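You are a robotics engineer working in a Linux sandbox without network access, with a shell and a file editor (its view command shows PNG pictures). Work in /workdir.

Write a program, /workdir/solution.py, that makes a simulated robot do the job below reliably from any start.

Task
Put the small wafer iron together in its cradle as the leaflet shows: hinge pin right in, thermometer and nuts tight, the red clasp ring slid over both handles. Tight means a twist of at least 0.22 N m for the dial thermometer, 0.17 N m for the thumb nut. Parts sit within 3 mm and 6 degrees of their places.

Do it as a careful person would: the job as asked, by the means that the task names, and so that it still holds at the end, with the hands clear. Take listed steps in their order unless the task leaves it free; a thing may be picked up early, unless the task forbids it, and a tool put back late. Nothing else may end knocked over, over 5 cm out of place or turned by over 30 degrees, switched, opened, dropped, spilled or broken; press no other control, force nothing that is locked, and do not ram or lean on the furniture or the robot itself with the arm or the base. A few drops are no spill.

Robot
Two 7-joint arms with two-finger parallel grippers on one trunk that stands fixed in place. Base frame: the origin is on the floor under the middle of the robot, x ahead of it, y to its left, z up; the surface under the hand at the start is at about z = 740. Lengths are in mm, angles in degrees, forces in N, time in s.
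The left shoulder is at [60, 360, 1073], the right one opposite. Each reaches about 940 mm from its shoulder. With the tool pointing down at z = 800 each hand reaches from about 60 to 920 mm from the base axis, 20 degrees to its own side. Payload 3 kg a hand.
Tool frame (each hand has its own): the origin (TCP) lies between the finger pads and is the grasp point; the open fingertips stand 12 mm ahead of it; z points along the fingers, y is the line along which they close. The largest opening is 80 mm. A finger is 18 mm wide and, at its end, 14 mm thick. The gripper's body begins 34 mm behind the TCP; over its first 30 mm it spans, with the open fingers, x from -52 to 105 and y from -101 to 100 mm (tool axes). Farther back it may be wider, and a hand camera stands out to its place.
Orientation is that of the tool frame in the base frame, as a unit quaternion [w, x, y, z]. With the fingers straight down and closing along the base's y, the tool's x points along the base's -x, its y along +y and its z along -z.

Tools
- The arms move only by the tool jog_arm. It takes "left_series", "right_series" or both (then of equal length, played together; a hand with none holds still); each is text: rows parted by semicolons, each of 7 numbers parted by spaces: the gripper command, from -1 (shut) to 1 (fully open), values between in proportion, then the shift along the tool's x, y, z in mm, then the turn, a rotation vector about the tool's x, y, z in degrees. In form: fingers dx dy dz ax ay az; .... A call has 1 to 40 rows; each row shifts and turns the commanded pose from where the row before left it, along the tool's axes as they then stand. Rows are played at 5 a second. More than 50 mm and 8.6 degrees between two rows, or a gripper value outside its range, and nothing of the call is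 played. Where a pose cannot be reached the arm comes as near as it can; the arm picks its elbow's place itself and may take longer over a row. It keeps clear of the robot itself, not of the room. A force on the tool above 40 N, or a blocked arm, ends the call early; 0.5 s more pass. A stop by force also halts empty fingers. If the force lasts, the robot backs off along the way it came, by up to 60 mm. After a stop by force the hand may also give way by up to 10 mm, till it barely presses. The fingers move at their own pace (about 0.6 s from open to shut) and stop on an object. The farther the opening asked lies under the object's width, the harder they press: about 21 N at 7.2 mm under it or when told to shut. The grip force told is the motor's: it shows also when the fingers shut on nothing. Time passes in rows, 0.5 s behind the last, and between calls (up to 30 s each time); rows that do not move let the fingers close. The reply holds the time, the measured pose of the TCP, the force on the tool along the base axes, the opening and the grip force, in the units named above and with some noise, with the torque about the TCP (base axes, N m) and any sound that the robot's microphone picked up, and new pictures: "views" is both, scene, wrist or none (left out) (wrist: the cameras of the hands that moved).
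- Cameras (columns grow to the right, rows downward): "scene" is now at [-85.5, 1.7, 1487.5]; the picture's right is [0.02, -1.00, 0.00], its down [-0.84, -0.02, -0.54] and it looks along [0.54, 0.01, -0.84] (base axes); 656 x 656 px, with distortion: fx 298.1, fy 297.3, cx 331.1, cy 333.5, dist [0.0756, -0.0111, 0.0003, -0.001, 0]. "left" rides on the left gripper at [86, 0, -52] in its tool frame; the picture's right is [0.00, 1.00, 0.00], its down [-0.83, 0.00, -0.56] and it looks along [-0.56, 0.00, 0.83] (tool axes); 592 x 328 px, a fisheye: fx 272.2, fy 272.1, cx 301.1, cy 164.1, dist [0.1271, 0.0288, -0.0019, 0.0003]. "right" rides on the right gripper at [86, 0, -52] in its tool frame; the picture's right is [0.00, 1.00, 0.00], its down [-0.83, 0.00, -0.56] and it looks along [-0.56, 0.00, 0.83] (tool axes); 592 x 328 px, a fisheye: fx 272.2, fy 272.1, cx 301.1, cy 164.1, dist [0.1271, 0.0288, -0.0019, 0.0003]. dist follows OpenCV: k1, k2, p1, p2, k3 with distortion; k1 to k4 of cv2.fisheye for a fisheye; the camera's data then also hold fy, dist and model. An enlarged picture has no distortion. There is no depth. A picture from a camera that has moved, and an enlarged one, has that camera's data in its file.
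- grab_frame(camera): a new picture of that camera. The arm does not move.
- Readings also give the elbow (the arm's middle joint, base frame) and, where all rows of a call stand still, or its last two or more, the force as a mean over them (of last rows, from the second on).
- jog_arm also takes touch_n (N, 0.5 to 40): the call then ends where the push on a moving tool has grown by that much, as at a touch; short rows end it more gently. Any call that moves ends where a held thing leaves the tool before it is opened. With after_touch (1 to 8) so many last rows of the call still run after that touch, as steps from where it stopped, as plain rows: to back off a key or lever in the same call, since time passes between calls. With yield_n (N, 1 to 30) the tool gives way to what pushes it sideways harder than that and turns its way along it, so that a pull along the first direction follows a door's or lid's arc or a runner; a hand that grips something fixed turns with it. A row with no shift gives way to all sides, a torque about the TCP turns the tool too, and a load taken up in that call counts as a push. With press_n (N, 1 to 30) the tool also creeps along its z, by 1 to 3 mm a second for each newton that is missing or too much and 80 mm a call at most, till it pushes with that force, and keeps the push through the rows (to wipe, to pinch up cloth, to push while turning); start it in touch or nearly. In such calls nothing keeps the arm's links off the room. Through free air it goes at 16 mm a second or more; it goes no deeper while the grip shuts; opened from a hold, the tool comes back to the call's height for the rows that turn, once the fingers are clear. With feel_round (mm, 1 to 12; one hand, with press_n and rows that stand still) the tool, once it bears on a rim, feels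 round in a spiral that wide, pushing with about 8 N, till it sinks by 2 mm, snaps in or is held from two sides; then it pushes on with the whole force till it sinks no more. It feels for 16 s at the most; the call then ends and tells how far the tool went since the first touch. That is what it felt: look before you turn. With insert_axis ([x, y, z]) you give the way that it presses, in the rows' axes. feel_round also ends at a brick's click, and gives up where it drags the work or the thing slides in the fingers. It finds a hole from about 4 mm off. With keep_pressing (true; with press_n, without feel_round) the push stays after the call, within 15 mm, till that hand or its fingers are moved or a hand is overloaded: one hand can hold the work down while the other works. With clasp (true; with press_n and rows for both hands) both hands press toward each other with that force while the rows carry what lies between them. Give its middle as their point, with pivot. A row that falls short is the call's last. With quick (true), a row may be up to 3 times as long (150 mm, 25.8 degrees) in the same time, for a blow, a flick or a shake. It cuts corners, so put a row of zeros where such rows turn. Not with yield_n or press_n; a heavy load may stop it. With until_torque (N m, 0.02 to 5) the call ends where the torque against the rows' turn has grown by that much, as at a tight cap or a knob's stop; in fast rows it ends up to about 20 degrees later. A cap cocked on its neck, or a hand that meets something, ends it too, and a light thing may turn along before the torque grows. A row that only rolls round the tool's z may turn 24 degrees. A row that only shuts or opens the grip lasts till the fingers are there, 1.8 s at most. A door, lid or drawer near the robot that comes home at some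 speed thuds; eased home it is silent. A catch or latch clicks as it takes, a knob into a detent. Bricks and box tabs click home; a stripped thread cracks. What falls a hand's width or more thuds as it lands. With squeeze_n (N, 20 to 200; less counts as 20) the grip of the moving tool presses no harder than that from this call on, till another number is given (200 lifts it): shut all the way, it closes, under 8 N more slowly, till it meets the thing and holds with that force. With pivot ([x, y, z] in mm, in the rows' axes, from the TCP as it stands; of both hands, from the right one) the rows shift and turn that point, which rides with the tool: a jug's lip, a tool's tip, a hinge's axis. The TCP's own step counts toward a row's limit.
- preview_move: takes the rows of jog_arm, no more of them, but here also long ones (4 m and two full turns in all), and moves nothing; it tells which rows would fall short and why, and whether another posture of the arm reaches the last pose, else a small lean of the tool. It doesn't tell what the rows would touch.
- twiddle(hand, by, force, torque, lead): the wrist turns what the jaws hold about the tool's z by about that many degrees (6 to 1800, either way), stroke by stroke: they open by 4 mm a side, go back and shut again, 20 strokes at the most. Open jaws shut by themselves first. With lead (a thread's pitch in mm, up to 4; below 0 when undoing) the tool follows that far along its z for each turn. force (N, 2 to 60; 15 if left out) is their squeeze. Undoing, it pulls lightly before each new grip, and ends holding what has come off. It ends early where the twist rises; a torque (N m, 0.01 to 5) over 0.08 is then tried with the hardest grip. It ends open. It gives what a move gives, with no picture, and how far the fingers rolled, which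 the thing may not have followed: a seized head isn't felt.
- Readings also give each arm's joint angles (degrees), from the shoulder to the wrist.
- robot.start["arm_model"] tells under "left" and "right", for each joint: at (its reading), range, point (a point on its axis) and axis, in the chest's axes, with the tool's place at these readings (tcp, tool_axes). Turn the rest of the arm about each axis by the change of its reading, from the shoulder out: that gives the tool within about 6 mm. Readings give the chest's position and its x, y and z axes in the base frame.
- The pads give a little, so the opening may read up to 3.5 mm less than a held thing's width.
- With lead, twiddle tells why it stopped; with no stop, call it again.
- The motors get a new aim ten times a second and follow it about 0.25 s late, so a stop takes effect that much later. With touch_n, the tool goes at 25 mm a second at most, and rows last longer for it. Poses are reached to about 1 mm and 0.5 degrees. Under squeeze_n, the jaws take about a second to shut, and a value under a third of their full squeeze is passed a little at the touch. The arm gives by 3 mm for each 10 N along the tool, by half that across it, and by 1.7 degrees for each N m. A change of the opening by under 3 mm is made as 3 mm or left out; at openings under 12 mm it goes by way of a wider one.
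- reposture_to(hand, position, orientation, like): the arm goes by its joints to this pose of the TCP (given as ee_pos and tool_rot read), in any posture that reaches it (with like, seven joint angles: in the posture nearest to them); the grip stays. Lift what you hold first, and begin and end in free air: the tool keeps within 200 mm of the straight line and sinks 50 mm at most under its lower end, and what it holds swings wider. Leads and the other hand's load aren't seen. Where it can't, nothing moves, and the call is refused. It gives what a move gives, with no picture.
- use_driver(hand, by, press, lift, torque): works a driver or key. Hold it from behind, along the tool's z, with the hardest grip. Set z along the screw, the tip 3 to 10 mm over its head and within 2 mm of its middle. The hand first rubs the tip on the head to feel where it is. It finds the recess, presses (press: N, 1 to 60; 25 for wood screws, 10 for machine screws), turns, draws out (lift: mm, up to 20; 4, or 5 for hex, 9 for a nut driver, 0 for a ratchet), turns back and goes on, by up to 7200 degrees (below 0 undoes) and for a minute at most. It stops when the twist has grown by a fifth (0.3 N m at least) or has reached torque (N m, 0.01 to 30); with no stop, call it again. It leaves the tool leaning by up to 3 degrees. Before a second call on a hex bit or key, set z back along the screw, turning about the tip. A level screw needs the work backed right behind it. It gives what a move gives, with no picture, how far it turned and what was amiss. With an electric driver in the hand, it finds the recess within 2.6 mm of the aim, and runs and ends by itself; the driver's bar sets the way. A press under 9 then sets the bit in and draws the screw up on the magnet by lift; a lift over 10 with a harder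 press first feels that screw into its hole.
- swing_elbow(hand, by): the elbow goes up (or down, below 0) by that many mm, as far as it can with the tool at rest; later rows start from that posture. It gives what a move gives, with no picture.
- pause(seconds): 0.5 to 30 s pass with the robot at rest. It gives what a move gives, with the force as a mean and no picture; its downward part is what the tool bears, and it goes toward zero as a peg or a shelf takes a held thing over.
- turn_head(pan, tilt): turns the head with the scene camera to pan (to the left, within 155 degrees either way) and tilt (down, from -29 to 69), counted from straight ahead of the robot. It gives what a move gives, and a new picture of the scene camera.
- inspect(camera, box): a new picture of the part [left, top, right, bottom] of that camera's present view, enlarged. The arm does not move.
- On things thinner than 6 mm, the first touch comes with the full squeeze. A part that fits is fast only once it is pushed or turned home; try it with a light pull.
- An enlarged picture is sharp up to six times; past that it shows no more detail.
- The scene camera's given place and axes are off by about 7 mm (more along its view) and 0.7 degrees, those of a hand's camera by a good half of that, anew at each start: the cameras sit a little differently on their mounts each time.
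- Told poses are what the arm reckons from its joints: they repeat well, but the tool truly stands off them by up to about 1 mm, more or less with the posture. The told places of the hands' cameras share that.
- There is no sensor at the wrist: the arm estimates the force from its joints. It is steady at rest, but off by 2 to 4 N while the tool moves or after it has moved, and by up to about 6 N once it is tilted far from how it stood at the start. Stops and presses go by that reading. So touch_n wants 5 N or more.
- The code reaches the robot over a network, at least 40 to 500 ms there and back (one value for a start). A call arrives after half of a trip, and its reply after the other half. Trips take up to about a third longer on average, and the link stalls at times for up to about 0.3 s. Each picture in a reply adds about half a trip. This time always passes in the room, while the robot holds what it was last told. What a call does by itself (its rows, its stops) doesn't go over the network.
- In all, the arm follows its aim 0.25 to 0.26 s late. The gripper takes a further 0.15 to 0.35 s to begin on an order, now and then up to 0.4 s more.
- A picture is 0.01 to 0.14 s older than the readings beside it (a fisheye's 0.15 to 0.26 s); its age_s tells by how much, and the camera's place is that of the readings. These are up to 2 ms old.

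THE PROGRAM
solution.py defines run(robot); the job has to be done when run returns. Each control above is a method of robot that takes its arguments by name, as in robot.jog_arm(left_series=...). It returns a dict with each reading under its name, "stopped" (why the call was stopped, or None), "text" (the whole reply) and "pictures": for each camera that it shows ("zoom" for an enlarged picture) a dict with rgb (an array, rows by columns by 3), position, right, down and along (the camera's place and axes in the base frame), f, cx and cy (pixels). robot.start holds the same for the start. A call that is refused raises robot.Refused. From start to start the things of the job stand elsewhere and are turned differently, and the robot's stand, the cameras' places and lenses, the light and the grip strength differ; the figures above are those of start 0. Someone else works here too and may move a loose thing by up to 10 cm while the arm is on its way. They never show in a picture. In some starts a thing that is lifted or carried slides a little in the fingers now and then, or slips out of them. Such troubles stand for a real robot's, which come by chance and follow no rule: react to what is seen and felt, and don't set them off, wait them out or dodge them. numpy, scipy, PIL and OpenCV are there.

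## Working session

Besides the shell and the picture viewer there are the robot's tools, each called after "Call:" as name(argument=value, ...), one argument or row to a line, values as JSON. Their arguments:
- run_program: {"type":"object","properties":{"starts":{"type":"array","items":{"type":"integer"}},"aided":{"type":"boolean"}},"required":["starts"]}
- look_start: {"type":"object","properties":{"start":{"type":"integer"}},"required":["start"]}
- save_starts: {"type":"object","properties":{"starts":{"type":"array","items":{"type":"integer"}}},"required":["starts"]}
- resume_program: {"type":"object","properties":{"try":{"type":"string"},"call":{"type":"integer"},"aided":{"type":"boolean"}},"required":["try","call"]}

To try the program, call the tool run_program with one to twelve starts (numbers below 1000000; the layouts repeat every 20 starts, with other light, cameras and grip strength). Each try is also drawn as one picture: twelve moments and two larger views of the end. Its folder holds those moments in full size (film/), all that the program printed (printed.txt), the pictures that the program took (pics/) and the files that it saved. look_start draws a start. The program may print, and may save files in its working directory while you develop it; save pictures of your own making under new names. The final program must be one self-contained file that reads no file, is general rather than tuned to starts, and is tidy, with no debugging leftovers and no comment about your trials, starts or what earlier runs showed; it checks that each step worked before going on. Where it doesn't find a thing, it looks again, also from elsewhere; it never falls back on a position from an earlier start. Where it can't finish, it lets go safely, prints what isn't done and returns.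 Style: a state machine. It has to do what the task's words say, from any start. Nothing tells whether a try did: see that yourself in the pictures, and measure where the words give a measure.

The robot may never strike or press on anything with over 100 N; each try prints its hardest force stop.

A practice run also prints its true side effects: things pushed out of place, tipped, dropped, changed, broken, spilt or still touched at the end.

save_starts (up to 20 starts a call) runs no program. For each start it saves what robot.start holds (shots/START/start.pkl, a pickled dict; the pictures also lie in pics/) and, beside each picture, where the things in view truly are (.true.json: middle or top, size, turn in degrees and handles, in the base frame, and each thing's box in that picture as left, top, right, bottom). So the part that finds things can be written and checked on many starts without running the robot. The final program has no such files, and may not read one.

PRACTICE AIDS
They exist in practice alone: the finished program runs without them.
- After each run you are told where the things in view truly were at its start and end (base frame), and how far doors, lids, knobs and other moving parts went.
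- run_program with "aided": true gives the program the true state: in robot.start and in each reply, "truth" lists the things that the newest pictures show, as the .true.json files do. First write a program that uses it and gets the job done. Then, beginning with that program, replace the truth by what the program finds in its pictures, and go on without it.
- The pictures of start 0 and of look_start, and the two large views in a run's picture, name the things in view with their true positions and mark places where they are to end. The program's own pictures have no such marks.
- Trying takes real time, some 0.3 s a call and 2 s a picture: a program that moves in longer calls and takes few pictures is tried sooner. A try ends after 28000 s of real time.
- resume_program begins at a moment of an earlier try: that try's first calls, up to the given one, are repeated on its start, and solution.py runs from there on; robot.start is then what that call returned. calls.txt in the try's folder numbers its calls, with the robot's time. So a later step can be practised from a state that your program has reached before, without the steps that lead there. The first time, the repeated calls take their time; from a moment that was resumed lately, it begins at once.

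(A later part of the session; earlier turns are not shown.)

Call:
run_program(
  starts=[20,35],
)

```text
start 20: the program ran to its end; ended at 65 s after 28 calls; force stops 0; side effects: none; picture: runs/009_start20/film.png
truly, at the start (base frame, mm): upper baking plate middle [404.0, 263.0, 766.0], turned 86.0 degrees; hinge pin middle [424.0, -180.0, 756.0], turned -90.0 degrees; heat cover middle [663.0, 319.0, 751.0], turned -4.0 degrees; handle grip middle [588.0, -387.0, 747.0], turned 124.0 degrees; clasp ring middle [447.0, -456.0, 754.0], turned 149.0 degrees; heat spacer middle [364.0, -48.0, 745.0], turned -113.0 degrees; heat spacer middle [477.0, -66.0, 745.0], turned -14.0 degrees; dial thermometer middle [643.0, -254.0, 752.0], turned 140.0 degrees; thumb nut middle [457.0, -250.0, 754.0], turned -90.0 degrees; thumb nut middle [414.0, -399.0, 746.0], turned 157.0 degrees; small iron lower half middle [592.0, -5.0, 779.0], turned -90.0 degrees; iron parts board middle [427.0, -245.0, 746.0], turned -90.0 degrees; leaflet middle [823.0, -14.0, 873.0], turned -95.0 degrees
truly, at the end (base frame, mm): upper baking plate middle [404.0, 263.0, 766.0], turned 86.0 degrees; hinge pin middle [424.0, -180.0, 756.0], turned -90.0 degrees; heat cover middle [663.0, 319.0, 751.0], turned -4.0 degrees; handle grip middle [588.0, -387.0, 747.0], turned 124.0 degrees; clasp ring middle [447.0, -456.0, 754.0], turned 149.0 degrees; heat spacer middle [364.0, -48.0, 745.0], turned -113.0 degrees; heat spacer middle [477.0, -66.0, 745.0], turned -14.0 degrees; dial thermometer middle [643.0, -254.0, 752.0], turned 140.0 degrees; thumb nut middle [457.0, -250.0, 754.0], turned -90.0 degrees; thumb nut middle [414.0, -399.0, 746.0], turned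 157.0 degrees; gas knob middle [371.0, 635.0, 768.0], turned -90.0 degrees; burner cup middle [467.0, 605.0, 766.0], turned -90.0 degrees; burner cap middle [412.0, 535.0, 748.0], turned -90.0 degrees; knob rest middle [377.0, 635.0, 746.0], turned -90.0 degrees; pan support middle [542.0, 577.0, 775.0], turned -90.0 degrees; take-home box lid flap middle [502.0, -622.0, 741.0], turned to 0.0 degrees (shut 90.0, open 0.0)
truly, parts that move: take-home box lid flap turns from 90 (shut) to 0 (open) degrees: 0 at the start, 0 to 0 on the way, 0 at the end; take-home box left lid wing turns from 90 (shut) to 0 (open) degrees: 0 at the start, 0 to 0 on the way, 0 at the end; take-home box lid turns from 90 (shut) to 0 (open) degrees: 0 at the start, 0 to 0 on the way, 0 at the end; take-home box left back ear turns from 90 (shut) to 0 (open) degrees: 0 at the start, 0 to 0 on the way, 0 at the end
n.py", line 1236, in _take
    QUIET[0]=1; t=time.process_time(); _ts(self,view,hand); QUIET[0]=0
                                       ~~~^^^^^^^^^^^^^^^^
  File "solution.py", line 908, in take_stock
    self.note(Thing(part, T, score * match * in_view))
    ~~~~~~~~~^^^^^^^^^^^^^^^^^^^^^^^^^^^^^^^^^^^^^^^^^
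  File "solution.py", line 915, in note
    for other in sorted(self.loose(part) + [thing] * (thing.trust > 0.2), key=lambda other: -other.trust):
                                           ~~~~~~~~^~~~~~~~~~~~~~~~~~~~~
TypeError: can't multiply sequence by non-int of type 'numpy.bool'

start 35: the program ran to its end; ended at 59 s after 28 calls; force stops 0; side effects: none; picture: runs/009_start35/film.png
truly, at the start (base frame, mm): upper baking plate middle [417.0, 190.0, 766.0], turned -105.0 degrees; hinge pin middle [462.0, -186.0, 756.0], turned -88.0 degrees; heat cover middle [699.0, 252.0, 751.0], turned -68.0 degrees; handle grip middle [609.0, -381.0, 747.0], turned -97.0 degrees; clasp ring middle [414.0, -432.0, 754.0], turned 19.0 degrees; heat spacer middle [798.0, -386.0, 745.0], turned 1.0 degrees; heat spacer middle [536.0, -274.0, 753.0], turned 158.0 degrees; dial thermometer middle [712.0, -331.0, 752.0], turned 79.0 degrees; thumb nut middle [497.0, -254.0, 754.0], turned -88.0 degrees; thumb nut middle [525.0, -362.0, 750.0], turned 158.0 degrees; iron parts board middle [467.0, -251.0, 746.0], turned -88.0 degrees; small iron lower half middle [642.0, -55.0, 779.0], turned -90.0 degrees
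truly, at the end (base frame, mm): upper baking plate middle [417.0, 190.0, 766.0], turned -105.0 degrees; hinge pin middle [462.0, -186.0, 756.0], turned -88.0 degrees; heat cover middle [699.0, 252.0, 751.0], turned -68.0 degrees; handle grip middle [609.0, -381.0, 747.0], turned -97.0 degrees; clasp ring middle [414.0, -432.0, 754.0], turned 19.0 degrees; heat spacer middle [798.0, -386.0, 745.0], turned 1.0 degrees; heat spacer middle [536.0, -274.0, 753.0], turned 158.0 degrees; dial thermometer middle [712.0, -331.0, 752.0], turned 79.0 degrees; thumb nut middle [497.0, -254.0, 754.0], turned -88.0 degrees; thumb nut middle [525.0, -362.0, 750.0], turned 158.0 degrees; gas knob middle [421.0, 585.0, 768.0], turned -90.0 degrees; knob rest middle [427.0, 585.0, 746.0], turned -90.0 degrees; burner cup middle [517.0, 555.0, 766.0], turned -90.0 degrees; burner cap middle [462.0, 485.0, 748.0], turned -90.0 degrees; pan support middle [592.0, 527.0, 775.0], turned -90.0 degrees; take-home box lid flap middle [552.0, -672.0, 741.0], turned to 0.0 degrees (shut 90.0, open 0.0)
truly, parts that move: take-home box lid flap turns from 90 (shut) to 0 (open) degrees: 0 at the start, 0 to 0 on the way, 0 at the end; take-home box left lid wing turns from 90 (shut) to 0 (open) degrees: 0 at the start, 0 to 0 on the way, 0 at the end; take-home box lid turns from 90 (shut) to 0 (open) degrees: 0 at the start, 0 to 0 on the way, 0 at the end
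n.py", line 1236, in _take
    QUIET[0]=1; t=time.process_time(); _ts(self,view,hand); QUIET[0]=0
                                       ~~~^^^^^^^^^^^^^^^^
  File "solution.py", line 908, in take_stock
    self.note(Thing(part, T, score * match * in_view))
    ~~~~~~~~~^^^^^^^^^^^^^^^^^^^^^^^^^^^^^^^^^^^^^^^^^
  File "solution.py", line 915, in note
    for other in sorted(self.loose(part) + [thing] * (thing.trust > 0.2), key=lambda other: -other.trust):
                                           ~~~~~~~~^~~~~~~~~~~~~~~~~~~~~
TypeError: can't multiply sequence by non-int of type 'numpy.bool'
```

```bash
cd /workdir; ls; ls src dev runs; wc -l src/*.py; cat dev/build.sh; cat src/10_geometry.py src/20_shapes.py
```

```text
dev
pics
runs
shots
solution.py
src
start0
dev:
ba.py
build.sh
cal.pkl
d1.py
dimfit.py
dm.py
e1.py
e2.py
e3.py
e4.py
e5.py
explib.py
f1.py
f2.py
f3.py
fit0.py
g1.py
g2.py
g3.py
log.py
lower.pkl
mont.py
off.py
sol.py
t1.py
t2.py
t3.py
t4.py
t5.py
t6.py

runs:
002_start0
003_start0
004_start0
005_start0
006_start0
007_start16
008_start22
008_start26
008_start28
008_start31
008_start34
008_start35
009_start20
009_start35

src:
10_geometry.py
20_shapes.py
30_models.py
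40_views.py
50_arm.py
60_plans.py
70_bench.py
80_job.py
   91 src/10_geometry.py
  111 src/20_shapes.py
  147 src/30_models.py
  224 src/40_views.py
  136 src/50_arm.py
  130 src/60_plans.py
   79 src/70_bench.py
  295 src/80_job.py
 1213 total
#!/bin/bash
# usage: build.sh [extra files appended]
cd /workdir; cat src/*.py > solution.py; for f in "$@"; do echo >> solution.py; cat dev/$f >> solution.py; done
cat src/*.py > dev/sol.py
python3 -c "import ast;ast.parse(open('/workdir/solution.py').read())"
import collections
import itertools

import cv2
import numpy as np
from scipy.spatial.transform import Rotation

TABLE = 740.0
UP = np.array([0.0, 0.0, 1.0])
inv = np.linalg.inv
norm = np.linalg.norm


# ---------------------------------------------------------------- geometry

def unit(v):
    v = np.asarray(v, float)
    return v / np.maximum(norm(v, axis=-1, keepdims=True), 1e-12)


def pose(shift=(0, 0, 0), turn=(0, 0, 0)):
    """A 4 x 4 pose from a shift and a rotation vector in degrees."""
    T = np.eye(4)
    T[:3, :3] = Rotation.from_rotvec(np.radians(turn)).as_matrix()
    T[:3, 3] = shift
    return T


def frame(origin, x, z):
    """The pose at origin whose z axis is z and whose x axis lies nearest to x."""
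    T = pose(origin)
    z = unit(z)
    y = unit(np.cross(z, x))
    T[:3, :3] = np.column_stack([np.cross(y, z), y, z])
    return T


def apply(T, points):
    return np.asarray(points, float) @ T[:3, :3].T + T[:3, 3]


def placed(T, origin):
    """T's orientation at another origin."""
    T = T.copy()
    T[:3, 3] = origin
    return T


def shifted(T, shift):
    return placed(T, T[:3, 3] + shift)


def raised(T, by):
    return shifted(T, by * UP)


def nudged(T, twist):
    """T shifted and turned about its own origin, both along the parent's axes."""
    return placed(pose(turn=twist[3:]) @ T, T[:3, 3] + twist[:3])


def rotation_of(T):
    return np.degrees(Rotation.from_matrix(T[:3, :3]).as_rotvec())


def angle_between(a, b):
    return np.degrees(np.arccos(np.clip(unit(a) @ unit(b), -1, 1)))


def bearing(v):
    return np.degrees(np.arctan2(v[1], v[0]))


def heading(degrees):
    return np.array([np.cos(np.radians(degrees)), np.sin(np.radians(degrees)), 0.0])


def wrap(degrees):
    return (degrees + 180) % 360 - 180


def hand_pose(origin, yaw=0.0, lean=0.0):
    """Fingers down. At yaw 0 the camera is on the robot's side; a positive lean lifts it."""
    return pose(origin, (0, 0, yaw)) @ pose(turn=(0, 180 + lean, 0))


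def yaw_and_swing(T):
    """Splits a tool's orientation into a yaw and the tilt that follows it."""
    x, y, z, w = Rotation.from_matrix(T[:3, :3] @ np.diag([-1, 1, -1])).as_quat()
    yaw = 2 * np.degrees(np.arctan2(z, w))
    return wrap(yaw), rotation_of(inv(hand_pose((0, 0, 0), yaw)) @ T)


# ---------------------------------------------------------------- shapes

class Shape:
    """Points along a thing's edges, each with its tangent and the normals of the two faces that
    meet there, and the convex solids (as half spaces) that the thing is made of."""

    def __init__(self, points, tangents, faces, creases, solids=()):
        self.points, self.tangents, self.faces, self.creases = points, tangents, faces, creases
        self.solids = list(solids)

    def __add__(self, other):
        return Shape(np.concatenate([self.points, other.points]),
                     np.concatenate([self.tangents, other.tangents]),
                     np.concatenate([self.faces, other.faces]),
                     np.concatenate([self.creases, other.creases]), self.solids + other.solids)

    def at(self, T):
        R, shift = T[:3, :3], T[:3, 3]
        return Shape(apply(T, self.points), self.tangents @ R.T, self.faces @ R.T, self.creases,
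                     [(n @ R.T, d + n @ R.T @ shift) for n, d in self.solids])

    def __radd__(self, zero):
        return self

    def unseen(self):
        """The same solids, which hide what is behind them, with no edges of their own."""
        return Shape(self.points[:0], self.tangents[:0], self.faces[:0], self.creases[:0], self.solids)

    def bare(self):
        """The same edges with no solids, so that those inside holes show."""
        return Shape(self.points, self.tangents, self.faces, self.creases)

    def hides(self, points, eye):
        hidden = np.zeros(len(points), bool)
        for normals, offsets in self.solids:
            outside = points @ normals.T - offsets + 0.15
            rate = (eye - points) @ normals.T
            crossing = -outside / np.where(abs(rate) < 1e-9, 1e-9, rate)
            hidden |= (np.where(rate <= -1e-9, crossing, 0).max(1, initial=0)
                       < np.where(rate > -1e-9, crossing, 1).min(1, initial=1))
        return hidden

    def visible(self, eye, creases=True):
        """Indices of the edge points that show from eye as an outline or, if asked for, a crease."""
        facing = np.einsum('nkj,nj->nk', self.faces, eye - self.points) > 0
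        index = np.flatnonzero((facing[:, 0] != facing[:, 1]) | (facing.all(1) & self.creases & creases))
        return index[~self.hides(self.points[index], eye)]


def loft(rings, pitch, creases=()):
    """A convex solid through level rings of corners, sampled about every pitch mm."""
    V = np.array(rings, float)
    W = np.roll(V, -1, 1)
    side = unit(np.cross(W[:-1] - V[:-1] + W[1:] - V[1:], V[1:] - V[:-1]))
    cap = np.broadcast_to(UP, V[:1].shape)
    layers = np.concatenate([-cap, side, cap])
    edges = []
    for k, i in np.ndindex(V.shape[:2]):
        edges.append((V[k, i], W[k, i], layers[k, i], layers[k + 1, i], k in creases))
        if k + 1 < len(V):
            edges.append((V[k, i], V[k + 1, i], side[k, i - 1], side[k, i], False))
    samples = []
    for a, b, first, second, crease in edges:
        count = max(1, round(norm(b - a) / pitch))
        samples += [(a + (b - a) * (j + 0.5) / count, unit(b - a), (first, second), crease)
                    for j in range(count)]
    normals = np.concatenate([side.reshape(-1, 3), [-UP, UP]])
    offsets = np.r_[(side * V[:-1]).sum(2).ravel(), -V[0, 0, 2], V[-1, 0, 2]]
    return Shape(*map(np.array, zip(*samples)), [(normals, offsets)])


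def circle(radius, z, count):
    a = np.arange(count) * 2 * np.pi / count
    return np.column_stack([radius * np.cos(a), radius * np.sin(a), np.full(count, z)])


def lathe(profile, pitch, creases=()):
    """A turned solid from (radius, z) pairs."""
    count = int(np.clip(2 * np.pi * max(r for r, _ in profile) / pitch, 16, 96))
    swell = 1 / np.cos(np.pi / count)
    return loft([circle(r * swell, z, count) for r, z in profile], pitch, creases)


def prism(outline, z0, z1, pitch, creases=()):
    return loft([[(x, y, z) for x, y in outline] for z in (z0, z1)], pitch, creases)


def box(x0, x1, y0, y1, z0, z1, pitch=3.0, creases=()):
    return prism([(x0, y0), (x1, y0), (x1, y1), (x0, y1)], z0, z1, pitch, creases)


def rounded(x0, x1, half, r):
    corners = [(x1 - r, r - half), (x1 - r, half - r), (x0 + r, half - r), (x0 + r, r - half)]
    return [corner + r * heading(90 * (k - 1) + a)[:2]
            for k, corner in enumerate(corners) for a in (0, 30, 60, 90)]


def marks(corners, pitch, facing=1):
    """A closed line that shows on a level face, such as the mouth of a hole."""
    corners = np.array(corners, float)
    samples = [(a + (b - a) * (j + 0.5) / count, unit(b - a))
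               for a, b in zip(corners, np.roll(corners, -1, 0))
               for count in [round(norm(b - a) / pitch)] for j in range(count)]
    return Shape(*map(np.array, zip(*samples)), np.tile(facing * UP, (len(samples), 2, 1)),
                 np.ones(len(samples), bool))


def rim(radius, z, facing=1, count=24):
    return marks(circle(radius / np.cos(np.pi / count), z, count), 2 * np.pi * radius / count, facing)
```

```bash
cd /workdir; cat src/30_models.py src/40_views.py
```

```text
# ---------------------------------------------------------------- the things of the job

def spins(step):
    return [pose(turn=(0, 0, a)) for a in range(0, 360, step)]


def either_way_up(twins, height):
    return twins + [pose((0, 0, height), (180, 0, 0)) @ twin for twin in twins]


class Part:
    """A kind of thing: its convex pieces with their colours, the edges that show on it, the turns
    with which it can rest on a level top, and its twins, the poses that map it onto itself."""

    def __init__(self, name, pieces, edges=None, hull=(), rests=((0, 0, 0),), twins=(np.eye(4),)):
        self.name, self.pieces, self.twins = name, pieces, twins
        self.round = len(twins) > 4
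        self.rests = [pose(turn=turn) for turn in rests]
        self.painted = sum(shape for shape, _ in pieces)
        self.edges = edges or self.painted
        self.colours = ' '.join(sorted({colour for _, colour in pieces}))
        self.cloud = np.concatenate([self.edges.points, *hull])
        self.low, self.high = self.cloud.min(0), self.cloud.max(0)
        self.centre = (self.low + self.high) / 2
        self.radius = norm(self.cloud - self.centre, axis=1).max()

    def middle(self, T):
        return apply(T, self.centre)

    def foot(self, T):
        return apply(T, self.cloud)[:, 2].min()

    def lying(self, orientation, spot):
        """The pose with that orientation in which the part lies on spot."""
        T = shifted(orientation, spot - self.middle(orientation))
        return raised(T, spot[2] - self.foot(T))

    def hulls(self, T):
        return [apply(T, shape.points) for shape, _ in self.pieces]


# The iron's frame has its origin under the middle of the lower half, x along the handles, z up.
# The plate's frame lies the same way under the plate. All other parts have z along their hole or shaft.
CRADLE_HEIGHT = 24.0
BOARD_HEIGHT = 8.0
HINGE = np.array([-94.0, 0.0, 20.4])
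STUDS = (145.0, 205.0)


def tongue(half, z0, z1):
    return prism([(234, -half), (259, -half), (265.6, -5.2), (265.6, 5.2), (259, half), (234, half)], z0, z1, 2.5)


def cradle():
    shape = box(-82, 80, -82, 82, -CRADLE_HEIGHT, 0) + box(80, 203, -29, 29, -CRADLE_HEIGHT, 0)
    for a in (45, 135, 225, 315):
        shape += box(72, 83, -15, 15, 0, 9).at(pose(turn=(0, 0, a)))
    return shape + box(163, 193, 14.5, 26, 0, 8) + box(163, 193, -26, -14.5, 0, 8)


def lower_half():
    lug = lathe([(7.9, 14), (8.9, 15), (8.9, 20.8), (7.9, 21.8)], 2)
    sleeve = loft([[(x, y, z) for x, y in rounded(119.5 + i, 234.5 - i, 14 - i, 3.2 - i)]
                   for i, z in [(2.5, 0), (0.7, 0.7), (0, 2.5), (0, 10.2), (0.7, 12), (2.5, 12.7)]], 4)
    black = [lathe([(71.6, 2.5), (71.6, 12.6)], 4.5, creases=[1]), box(-104.3, -66, -21.8, 21.8, 0, 7, 2.5),
             lug.at(pose(HINGE, (90, 0, 0))), lug.at(pose(HINGE, (-90, 0, 0))), tongue(7.4, 3.1, 11.2), sleeve]
    bar = box(66, 120, -11, 11, 6, 9.5)
    return Part('lower half', [(bar, 'pale')] + [(shape, 'black') for shape in black],
                sum(black) + bar + rim(66.8, 12.6, count=48) + cradle().unseen(), hull=[cradle().points])


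def upper_plate():
    knuckle = lathe([(7, -13), (8, -12), (8, 12), (7, 13)], 2).at(pose((-94, 0, 8.5), (90, 0, 0)))
    black = [lathe([(71.2, 1), (71.2, 11), (69.7, 12.5)], 4.5), box(-87, -66, -12.2, 12.2, 5.5, 12.4, 2.5), knuckle]
    stud = lathe([(2.9, 12.3), (2.9, 49.5), (1.8, 51)], 2)
    pale = [box(70, 234.4, -11, 11, 11.8, 12.3), tongue(7.9, 11.8, 12.3),
            lathe([(11.1, 12.5), (11.1, 31.6), (9.1, 33.7)], 2, creases=[0, 1]),
            lathe([(2.9, 33.7), (2.9, 44), (1.8, 45.5)], 2)] + [stud.at(pose((x, 0, 0))) for x in STUDS]
    return Part('upper plate', [(shape, 'black') for shape in black] + [(shape, 'pale') for shape in pale],
                hull=[circle(66, 0, 48)])


def hinge_pin():
    return Part('hinge pin', [(lathe([(2.45, 17.9), (2.45, 65.8), (1, 69.9)], 1.5), 'pale'),
                              (lathe([(6.9, 0), (7.85, 1), (7.85, 16.9), (6.9, 17.9)], 2), 'brass')],
                rests=[(0, 96, 0)], twins=spins(15))


def heat_cover():
    sheet, hub = lathe([(67.8, 2.5), (67.8, 4)], 5), lathe([(16.1, 8.4), (16.1, 22.4)], 2.5, creases=[1])
    return Part('heat cover', [(sheet, 'pale'), (hub, 'pale')], sheet + hub + rim(11.3, 22.4, count=32),
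                hull=[circle(16, 0, 24)], twins=spins(15))


def thermometer():
    face = lathe([(21, 21.3), (20.3, 24)], 2.5, creases=[1])
    return Part('thermometer', [(face, 'pale')], face + rim(18.35, 24, count=40),
                hull=[circle(15, 0, 32), circle(21.5, 11, 48)], twins=spins(15))


def spacer():
    body = lathe([(7.8, 0), (8.4, 0.6), (8.4, 9.4), (7.8, 10)], 1.5, creases=[0, 3])
    return Part('spacer', [(body, 'pale')], body.bare() + rim(3.55, 9) + rim(3.55, 1, -1),
                rests=[(0, 0, 0), (0, 90, 0)], twins=either_way_up(spins(15), 10))


def handle_grip():
    outline = rounded(-53.5, 53.5, 14.8, 8.2)
    holes = sum(rim(3.6, 12.5).at(pose((x, 0, 0))) for x in (-30, 30))
    return Part('handle grip', [(prism(outline, 9, 13.4, 3), 'black')],
                prism(outline, 0.6, 13.4, 3, creases=[1]).bare() + holes, hull=[circle(14, 0, 8)], twins=spins(180))


def thumb_nut():
    body = lathe([(10.4, 0), (11.3, 1.4), (11.3, 10.6), (10.4, 12)], 1.8, creases=[0, 3])
    return Part('thumb nut', [(body, 'brass')], body + rim(3.2, 12) + rim(3.2, 0, -1),
                rests=[(0, 0, 0), (0, 90, 0)], twins=either_way_up(spins(15), 12))


def clasp_ring():
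    walls = [box(-13.3, 13.3, -11.7, -8.9, -6.65, 6.65), box(-13.3, -10.85, -8.9, 8.9, -6.65, 6.65)]
    mouth = marks([(x, y, 6.65) for x, y in rounded(-10.85, 10.85, 8.9, 0.1)], 1.5)
    outside = box(-13.3, 13.3, -11.7, 11.7, -6.65, 6.65, 1.5, creases=[0, 1]).bare()
    return Part('clasp ring', [(wall.at(T), 'red') for wall in walls for T in spins(180)],
                outside + mouth + mouth.at(pose(turn=(180, 0, 0))),
                rests=[(0, 0, 0), (0, 90, 0), (90, 0, 0)], twins=either_way_up(spins(180), 0))


def parts_board():
    top = [(x, y, BOARD_HEIGHT) for x in range(-102, 105, 6) for y in range(-72, 75, 6)]
    return Part('parts board', [(box(-105, 105, -75, 75, 0, BOARD_HEIGHT, 4), 'brown')], hull=[top],
                twins=spins(180))


def leaflet():
    """Its frame lies under the middle of the lower edge, with x to the back."""
    slope = pose(turn=(0, 27, 0))
    face = apply(slope, [(0, y, z) for y in range(-210, 211, 12) for z in range(0, 297, 12)])
    stand = [(x, y, z) for x in range(0, 200, 12) for y in (-210, 210) for z in range(0, min(2 * x, 265) + 1, 12)]
    return Part('leaflet', [(box(0, 2, -210, 210, 0, 297, 8).at(slope), 'pale')], hull=[face, stand])


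LOWER, PLATE, PIN, COVER, DIAL = lower_half(), upper_plate(), hinge_pin(), heat_cover(), thermometer()
SPACER, GRIP, NUT, RING = spacer(), handle_grip(), thumb_nut(), clasp_ring()
BOARD, LEAFLET = parts_board(), leaflet()


# ---------------------------------------------------------------- pictures

def log_tones(rgb, floor):
    """Lightness, warmth and redness of a picture."""
    red, green, blue = cv2.split(np.log(cv2.GaussianBlur(rgb.astype(np.float32), (0, 0), 0.8) + floor))
    return cv2.merge([(red + green + blue) / 3, red - blue, red - green])


def wood_tone(rgb):
    """The tone of the table top, which fills much of the picture."""
    tones = log_tones(rgb, 8)[::4, ::4].reshape(-1, 3)
    tones = tones[tones[:, 1] > 0.75 * np.percentile(tones[:, 1], 90)]
    return np.median(tones[tones[:, 0] > np.percentile(tones[:, 0], 30)], 0)


def disc(radius):
    return cv2.getStructuringElement(cv2.MORPH_ELLIPSE, (2 * round(radius) + 1,) * 2)


class View:
    """An enlarged picture and the pose of the camera that took it."""

    def __init__(self, picture, camera, wood, tool=None, focus=1.0):
        self.rgb = picture['rgb']
        self.f = picture['f'] * focus
        self.centre = np.array([picture['cx'], picture['cy']])
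        self.camera, self.tool = camera, tool
        self.eye = camera[:3, 3]
        self.tones = log_tones(self.rgb, 30) * np.float32([1, 1.5, 1.5])
        light, warmth, redness = cv2.split(log_tones(self.rgb, 8) - wood)
        red = (redness > 0.45) & (redness > 0.7 * warmth)
        self.masks = dict(black=(light < -0.75) & (warmth < -0.17), pale=(light >= -0.75) & (warmth < -0.27),
                          brass=(warmth > 0.38) & ~red, red=red,
                          brown=(light < -0.42) & (abs(warmth) < 0.2) & (redness > 0.03 + 0.3 * warmth))

    def mask(self, colours):
        return np.any([self.masks[colour] for colour in colours.split()], 0)

    def pixels(self, points, to_camera):
        q = apply(to_camera, points)
        return q[..., :2] / np.maximum(q[..., 2:], 1.0) * self.f + self.centre

    def project(self, points):
        return self.pixels(points, inv(self.camera))

    def inside(self, pixels, margin=4):
        return ((pixels > margin) & (pixels < len(self.rgb) - 1 - margin)).all(-1)

    def on_level(self, pixel, z):
        ray = self.camera[:3, :3] @ np.r_[(pixel - self.centre) / self.f, 1]
        return self.eye + ray * (z - self.eye[2]) / ray[2]

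    def scale_at(self, point):
        return self.f / max(apply(inv(self.camera), point)[2], 1.0)

    def covered(self, clouds, margin):
        """Where the hulls of the point clouds show, widened by margin pixels."""
        mask = np.zeros(self.rgb.shape[:2], np.uint8)
        for cloud in clouds:
            cloud = cloud[apply(inv(self.camera), cloud)[:, 2] > 20]
            if len(cloud):
                cv2.fillConvexPoly(mask, cv2.convexHull(np.int32(self.project(cloud))), 1)
        return cv2.dilate(mask, disc(margin)) > 0

    def outline(self, shape, to_camera, creases=True):
        """The shape's visible edge points: indices, pixels, outward normals and pixels per mm."""
        index = shape.visible(inv(to_camera)[:3, 3], creases)
        index = index[self.inside(self.pixels(shape.points[index], to_camera))]
        points = shape.points[index]
        pixels = self.pixels(points, to_camera)
        normals = unit(self.pixels(points + 0.1 * shape.tangents[index], to_camera) - pixels)[:, ::-1] * [1, -1]
        outward = self.pixels(points + 0.1 * shape.faces[index].sum(1), to_camera) - pixels
        normals[(normals * outward).sum(1) < 0] *= -1
        return index, pixels, normals, self.f / apply(to_camera, points)[:, 2]

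    @staticmethod
    def profiles(image, pixels, normals, steps):
        """The image along each normal, smoothed across it."""
        total = 0
        for aside in (-2, 0, 2):
            xy = (pixels + aside * normals[:, ::-1] * [1, -1])[:, None] + normals[:, None] * steps[:, None]
            total = total + cv2.remap(image, xy.astype(np.float32), None, cv2.INTER_LINEAR,
                                      borderMode=cv2.BORDER_REPLICATE)
        return total / 3

    def edges_near(self, pixels, normals, reach, colours=None):
        """Offset to the likeliest edge along each normal within reach pixels, and its clarity.
        With colours, an edge is where these colours end."""
        steps = np.arange(-int(reach) - 2, int(reach) + 2.1, 0.5)
        if colours:
            mask = cv2.GaussianBlur(self.mask(colours).astype(np.float32), (0, 0), 1.2)
            profile = self.profiles(mask, pixels, normals, steps)
            slope = np.maximum(profile[:, :-4] - profile[:, 4:], 0) / 4
        else:
            profile = self.profiles(self.tones, pixels, normals, steps)
            slope = norm(profile[:, 4:] - profile[:, :-4], axis=2)
        before, here, after = slope[:, :-2], slope[:, 1:-1], slope[:, 2:]
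        steps = steps[3:-3]
        merit = (here >= before) * (here > after) * np.sqrt(here) * np.exp(-1.4 * (steps / reach) ** 2)
        best = np.arange(len(pixels)), merit.argmax(1)
        a, b, c = before[best], here[best], after[best]
        offset = steps[best[1]] + 0.25 * np.clip((a - c) / np.minimum(a - 2 * b + c, -1e-9), -2, 2)
        return offset, np.clip((b - 0.025) / 0.08, 0, 1) * (merit[best] > 0)


def adjust(part, views, to_camera, spread, reach, screens=0):
    """Finds the parameters, each expected within its spread of zero, with which
    to_camera(parameters, view) lays the part on the views: first on the borders of its colours,
    from reach mm away, then on all edges. screens are shapes in the part's frame that hide some of it.
    Gives the parameters with the share of the outline that fits."""
    spread = np.maximum(spread, 1e-4)
    x = np.zeros(len(spread))
    while reach > 0.45:
        shape = screens + (part.painted if reach >= 2 else part.edges)
        gaps, weights, slopes, blur = [], [], [], []
        for view in views:
            index, pixels, normals, scale = view.outline(shape, to_camera(x, view), creases=reach < 2)
            if len(index) == 0:
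                continue
            offset, clarity = view.edges_near(pixels, normals, max(3, reach * np.median(scale)),
                                              part.colours if reach >= 2 else None)
            moved = [view.pixels(shape.points[index], to_camera(x + step, view)) - pixels
                     for step in 0.01 * np.eye(len(x))]
            slopes.append(np.einsum('knj,nj->nk', moved, normals) * 100 / scale[:, None])
            gaps.append(offset / scale)
            weights.append(clarity)
            blur.append(np.maximum(0.3, 1 / scale))
        if not gaps:
            return x, 0.0
        gaps, weights, slopes, blur = map(np.concatenate, (gaps, weights, slopes, blur))
        step = np.zeros(len(x))
        for _ in range(6):
            miss = gaps - slopes @ step
            trust = weights / (1 + (miss / np.maximum(0.3 * reach, 0.5 * blur)) ** 2) / (2 * blur) ** 2
            step = np.linalg.solve(slopes.T @ (slopes * trust[:, None]) + np.diag(spread ** -2),
                                   slopes.T @ (trust * gaps) - x / spread ** 2)
        x += step
        reach *= 0.75
    return x, float(np.mean(weights / (1 + ((gaps - slopes @ step) / blur) ** 4)))


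def refine(part, views, guess, spread, reach=5.0, screens=None):
    """The pose near guess that fits the views, and how well it does. screens are in the base frame."""
    twist, match = adjust(part, views, lambda x, view: inv(view.camera) @ nudged(guess, x), spread, reach,
                          screens.unseen().at(inv(guess)) if screens else 0)
    return nudged(guess, twist), match


def fit_camera(views, iron):
    """The hand camera's mount and focal scale, and the iron's pose, from views of the lower half."""
    def to_camera(x, view):
        slack = x[13:].reshape(-1, 3)[views.index(view)]
        camera = shifted(view.tool, slack) @ MOUNT @ pose(x[6:9], x[9:12])
        return np.diag([1 + x[12] / 100] * 2 + [1, 1]) @ inv(camera) @ nudged(iron, x[:6])

    spread = [20, 20, 0.7, 0.1, 0.1, 4] + [4, 4, 7] + [0.4] * 3 + [0.7] + [0.3] * 3 * len(views)
    x, match = adjust(LOWER, views, to_camera, spread, 25)
    return MOUNT @ pose(x[6:9], x[9:12]), 1 + x[12] / 100, nudged(iron, x[:6]), match


def likeness(part, view, unknown, poses):
    """Shifts each pose over its level till the part's colours overlap the view's best; pixels that are
    unknown do not count. Gives the best overlap and its pose."""
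    middle = part.middle(poses[0])
    half = 24 if part.radius < 100 else 56
    zoom = half / (1.2 * part.radius * view.scale_at(middle))
    warp = np.column_stack([zoom * np.eye(2), 1.7 * half - zoom * view.project(middle)])

    def patch(mask):
        return cv2.warpAffine(np.float32(mask), warp, (int(3.4 * half),) * 2)

    def overlap(image, stencil):
        return cv2.matchTemplate(image, np.float32(stencil), cv2.TM_CCORR)

    colours = part.colours.split()
    known, seen = patch(~unknown), [patch(view.masks[colour] & ~unknown) for colour in colours]
    clutter = patch(view.mask('black pale ' + part.colours) & ~unknown)
    best = 0.0, poses[0]
    for T in poses:
        paint = np.zeros((2 * half, 2 * half), np.uint8)
        for shape, colour in part.pieces:
            corners = (view.project(apply(T, shape.points)) - view.project(part.middle(T))) * zoom + half
            cv2.fillConvexPoly(paint, cv2.convexHull(np.int32(corners * 8)), 1 + colours.index(colour), shift=3)
        around = (cv2.dilate(paint, disc(4)) > 0) & (cv2.dilate(paint, disc(1)) == 0)
        hits = sum(overlap(image, paint == k + 1) for k, image in enumerate(seen))
        filled = hits / np.maximum(overlap(known, paint > 0), 0.5 * np.count_nonzero(paint))
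        spilt = overlap(clutter, around) / np.maximum(overlap(known, around), 1)
        _, score, _, corner = cv2.minMaxLoc(filled * (1 - spilt))
        if score > best[0]:
            pixel = (np.add(corner, half) - warp[:, 2]) / zoom
            best = score, shifted(T, view.on_level(pixel, part.middle(T)[2]) - part.middle(T))
    return best


def ways_to_lie(part):
    """Orientations that cover how the part may lie on a level top."""
    step = 15 if part.radius < 70 else 4
    span = 360 if len(part.twins) in (1, 24) else 180
    return [pose(turn=(0, 0, yaw)) @ rest for rest in part.rests
            for yaw in range(0, 1 if part.round and rest[2, 2] > 0.99 else span, step)]


def spot(part, view, unknown, level_at):
    """The places in the view where the part seems to lie, best first, each with its likeness."""
    scale = view.scale_at(view.on_level(view.centre, TABLE))
    shape, colour = max(part.pieces, key=lambda piece: np.prod(np.ptp(piece[0].points, axis=0) + 2))
    sides = np.sort(np.ptp(shape.points, axis=0))
    mask = np.uint8(view.masks[colour] & ~unknown)
    if part.radius < 40:
        mask = cv2.morphologyEx(mask, cv2.MORPH_TOPHAT, np.ones((round(2.6 * part.radius * scale) | 1,) * 2))
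    mask = cv2.morphologyEx(mask, cv2.MORPH_OPEN, disc(max(1, 0.8 * scale)))
    _, _, stats, centroids = cv2.connectedComponentsWithStats(mask)
    found = []
    for area, centroid in zip(stats[1:, 4], centroids[1:]):
        point = view.on_level(centroid, TABLE + 10)
        if 0.15 < area / view.scale_at(point) ** 2 / (sides[1] * sides[2]) < 3 and 150 < point[0] < 1100:
            level = level_at(point)
            seed = (shape.points.min(0) + shape.points.max(0)) / 2
            poses = [part.lying(T, np.r_[0, 0, level]) for T in ways_to_lie(part)]
            poses = [shifted(T, view.on_level(centroid, apply(T, seed)[2]) - apply(T, seed)) for T in poses]
            found.append(likeness(part, view, unknown, poses))
    return sorted(found, key=lambda entry: -entry[0])
```

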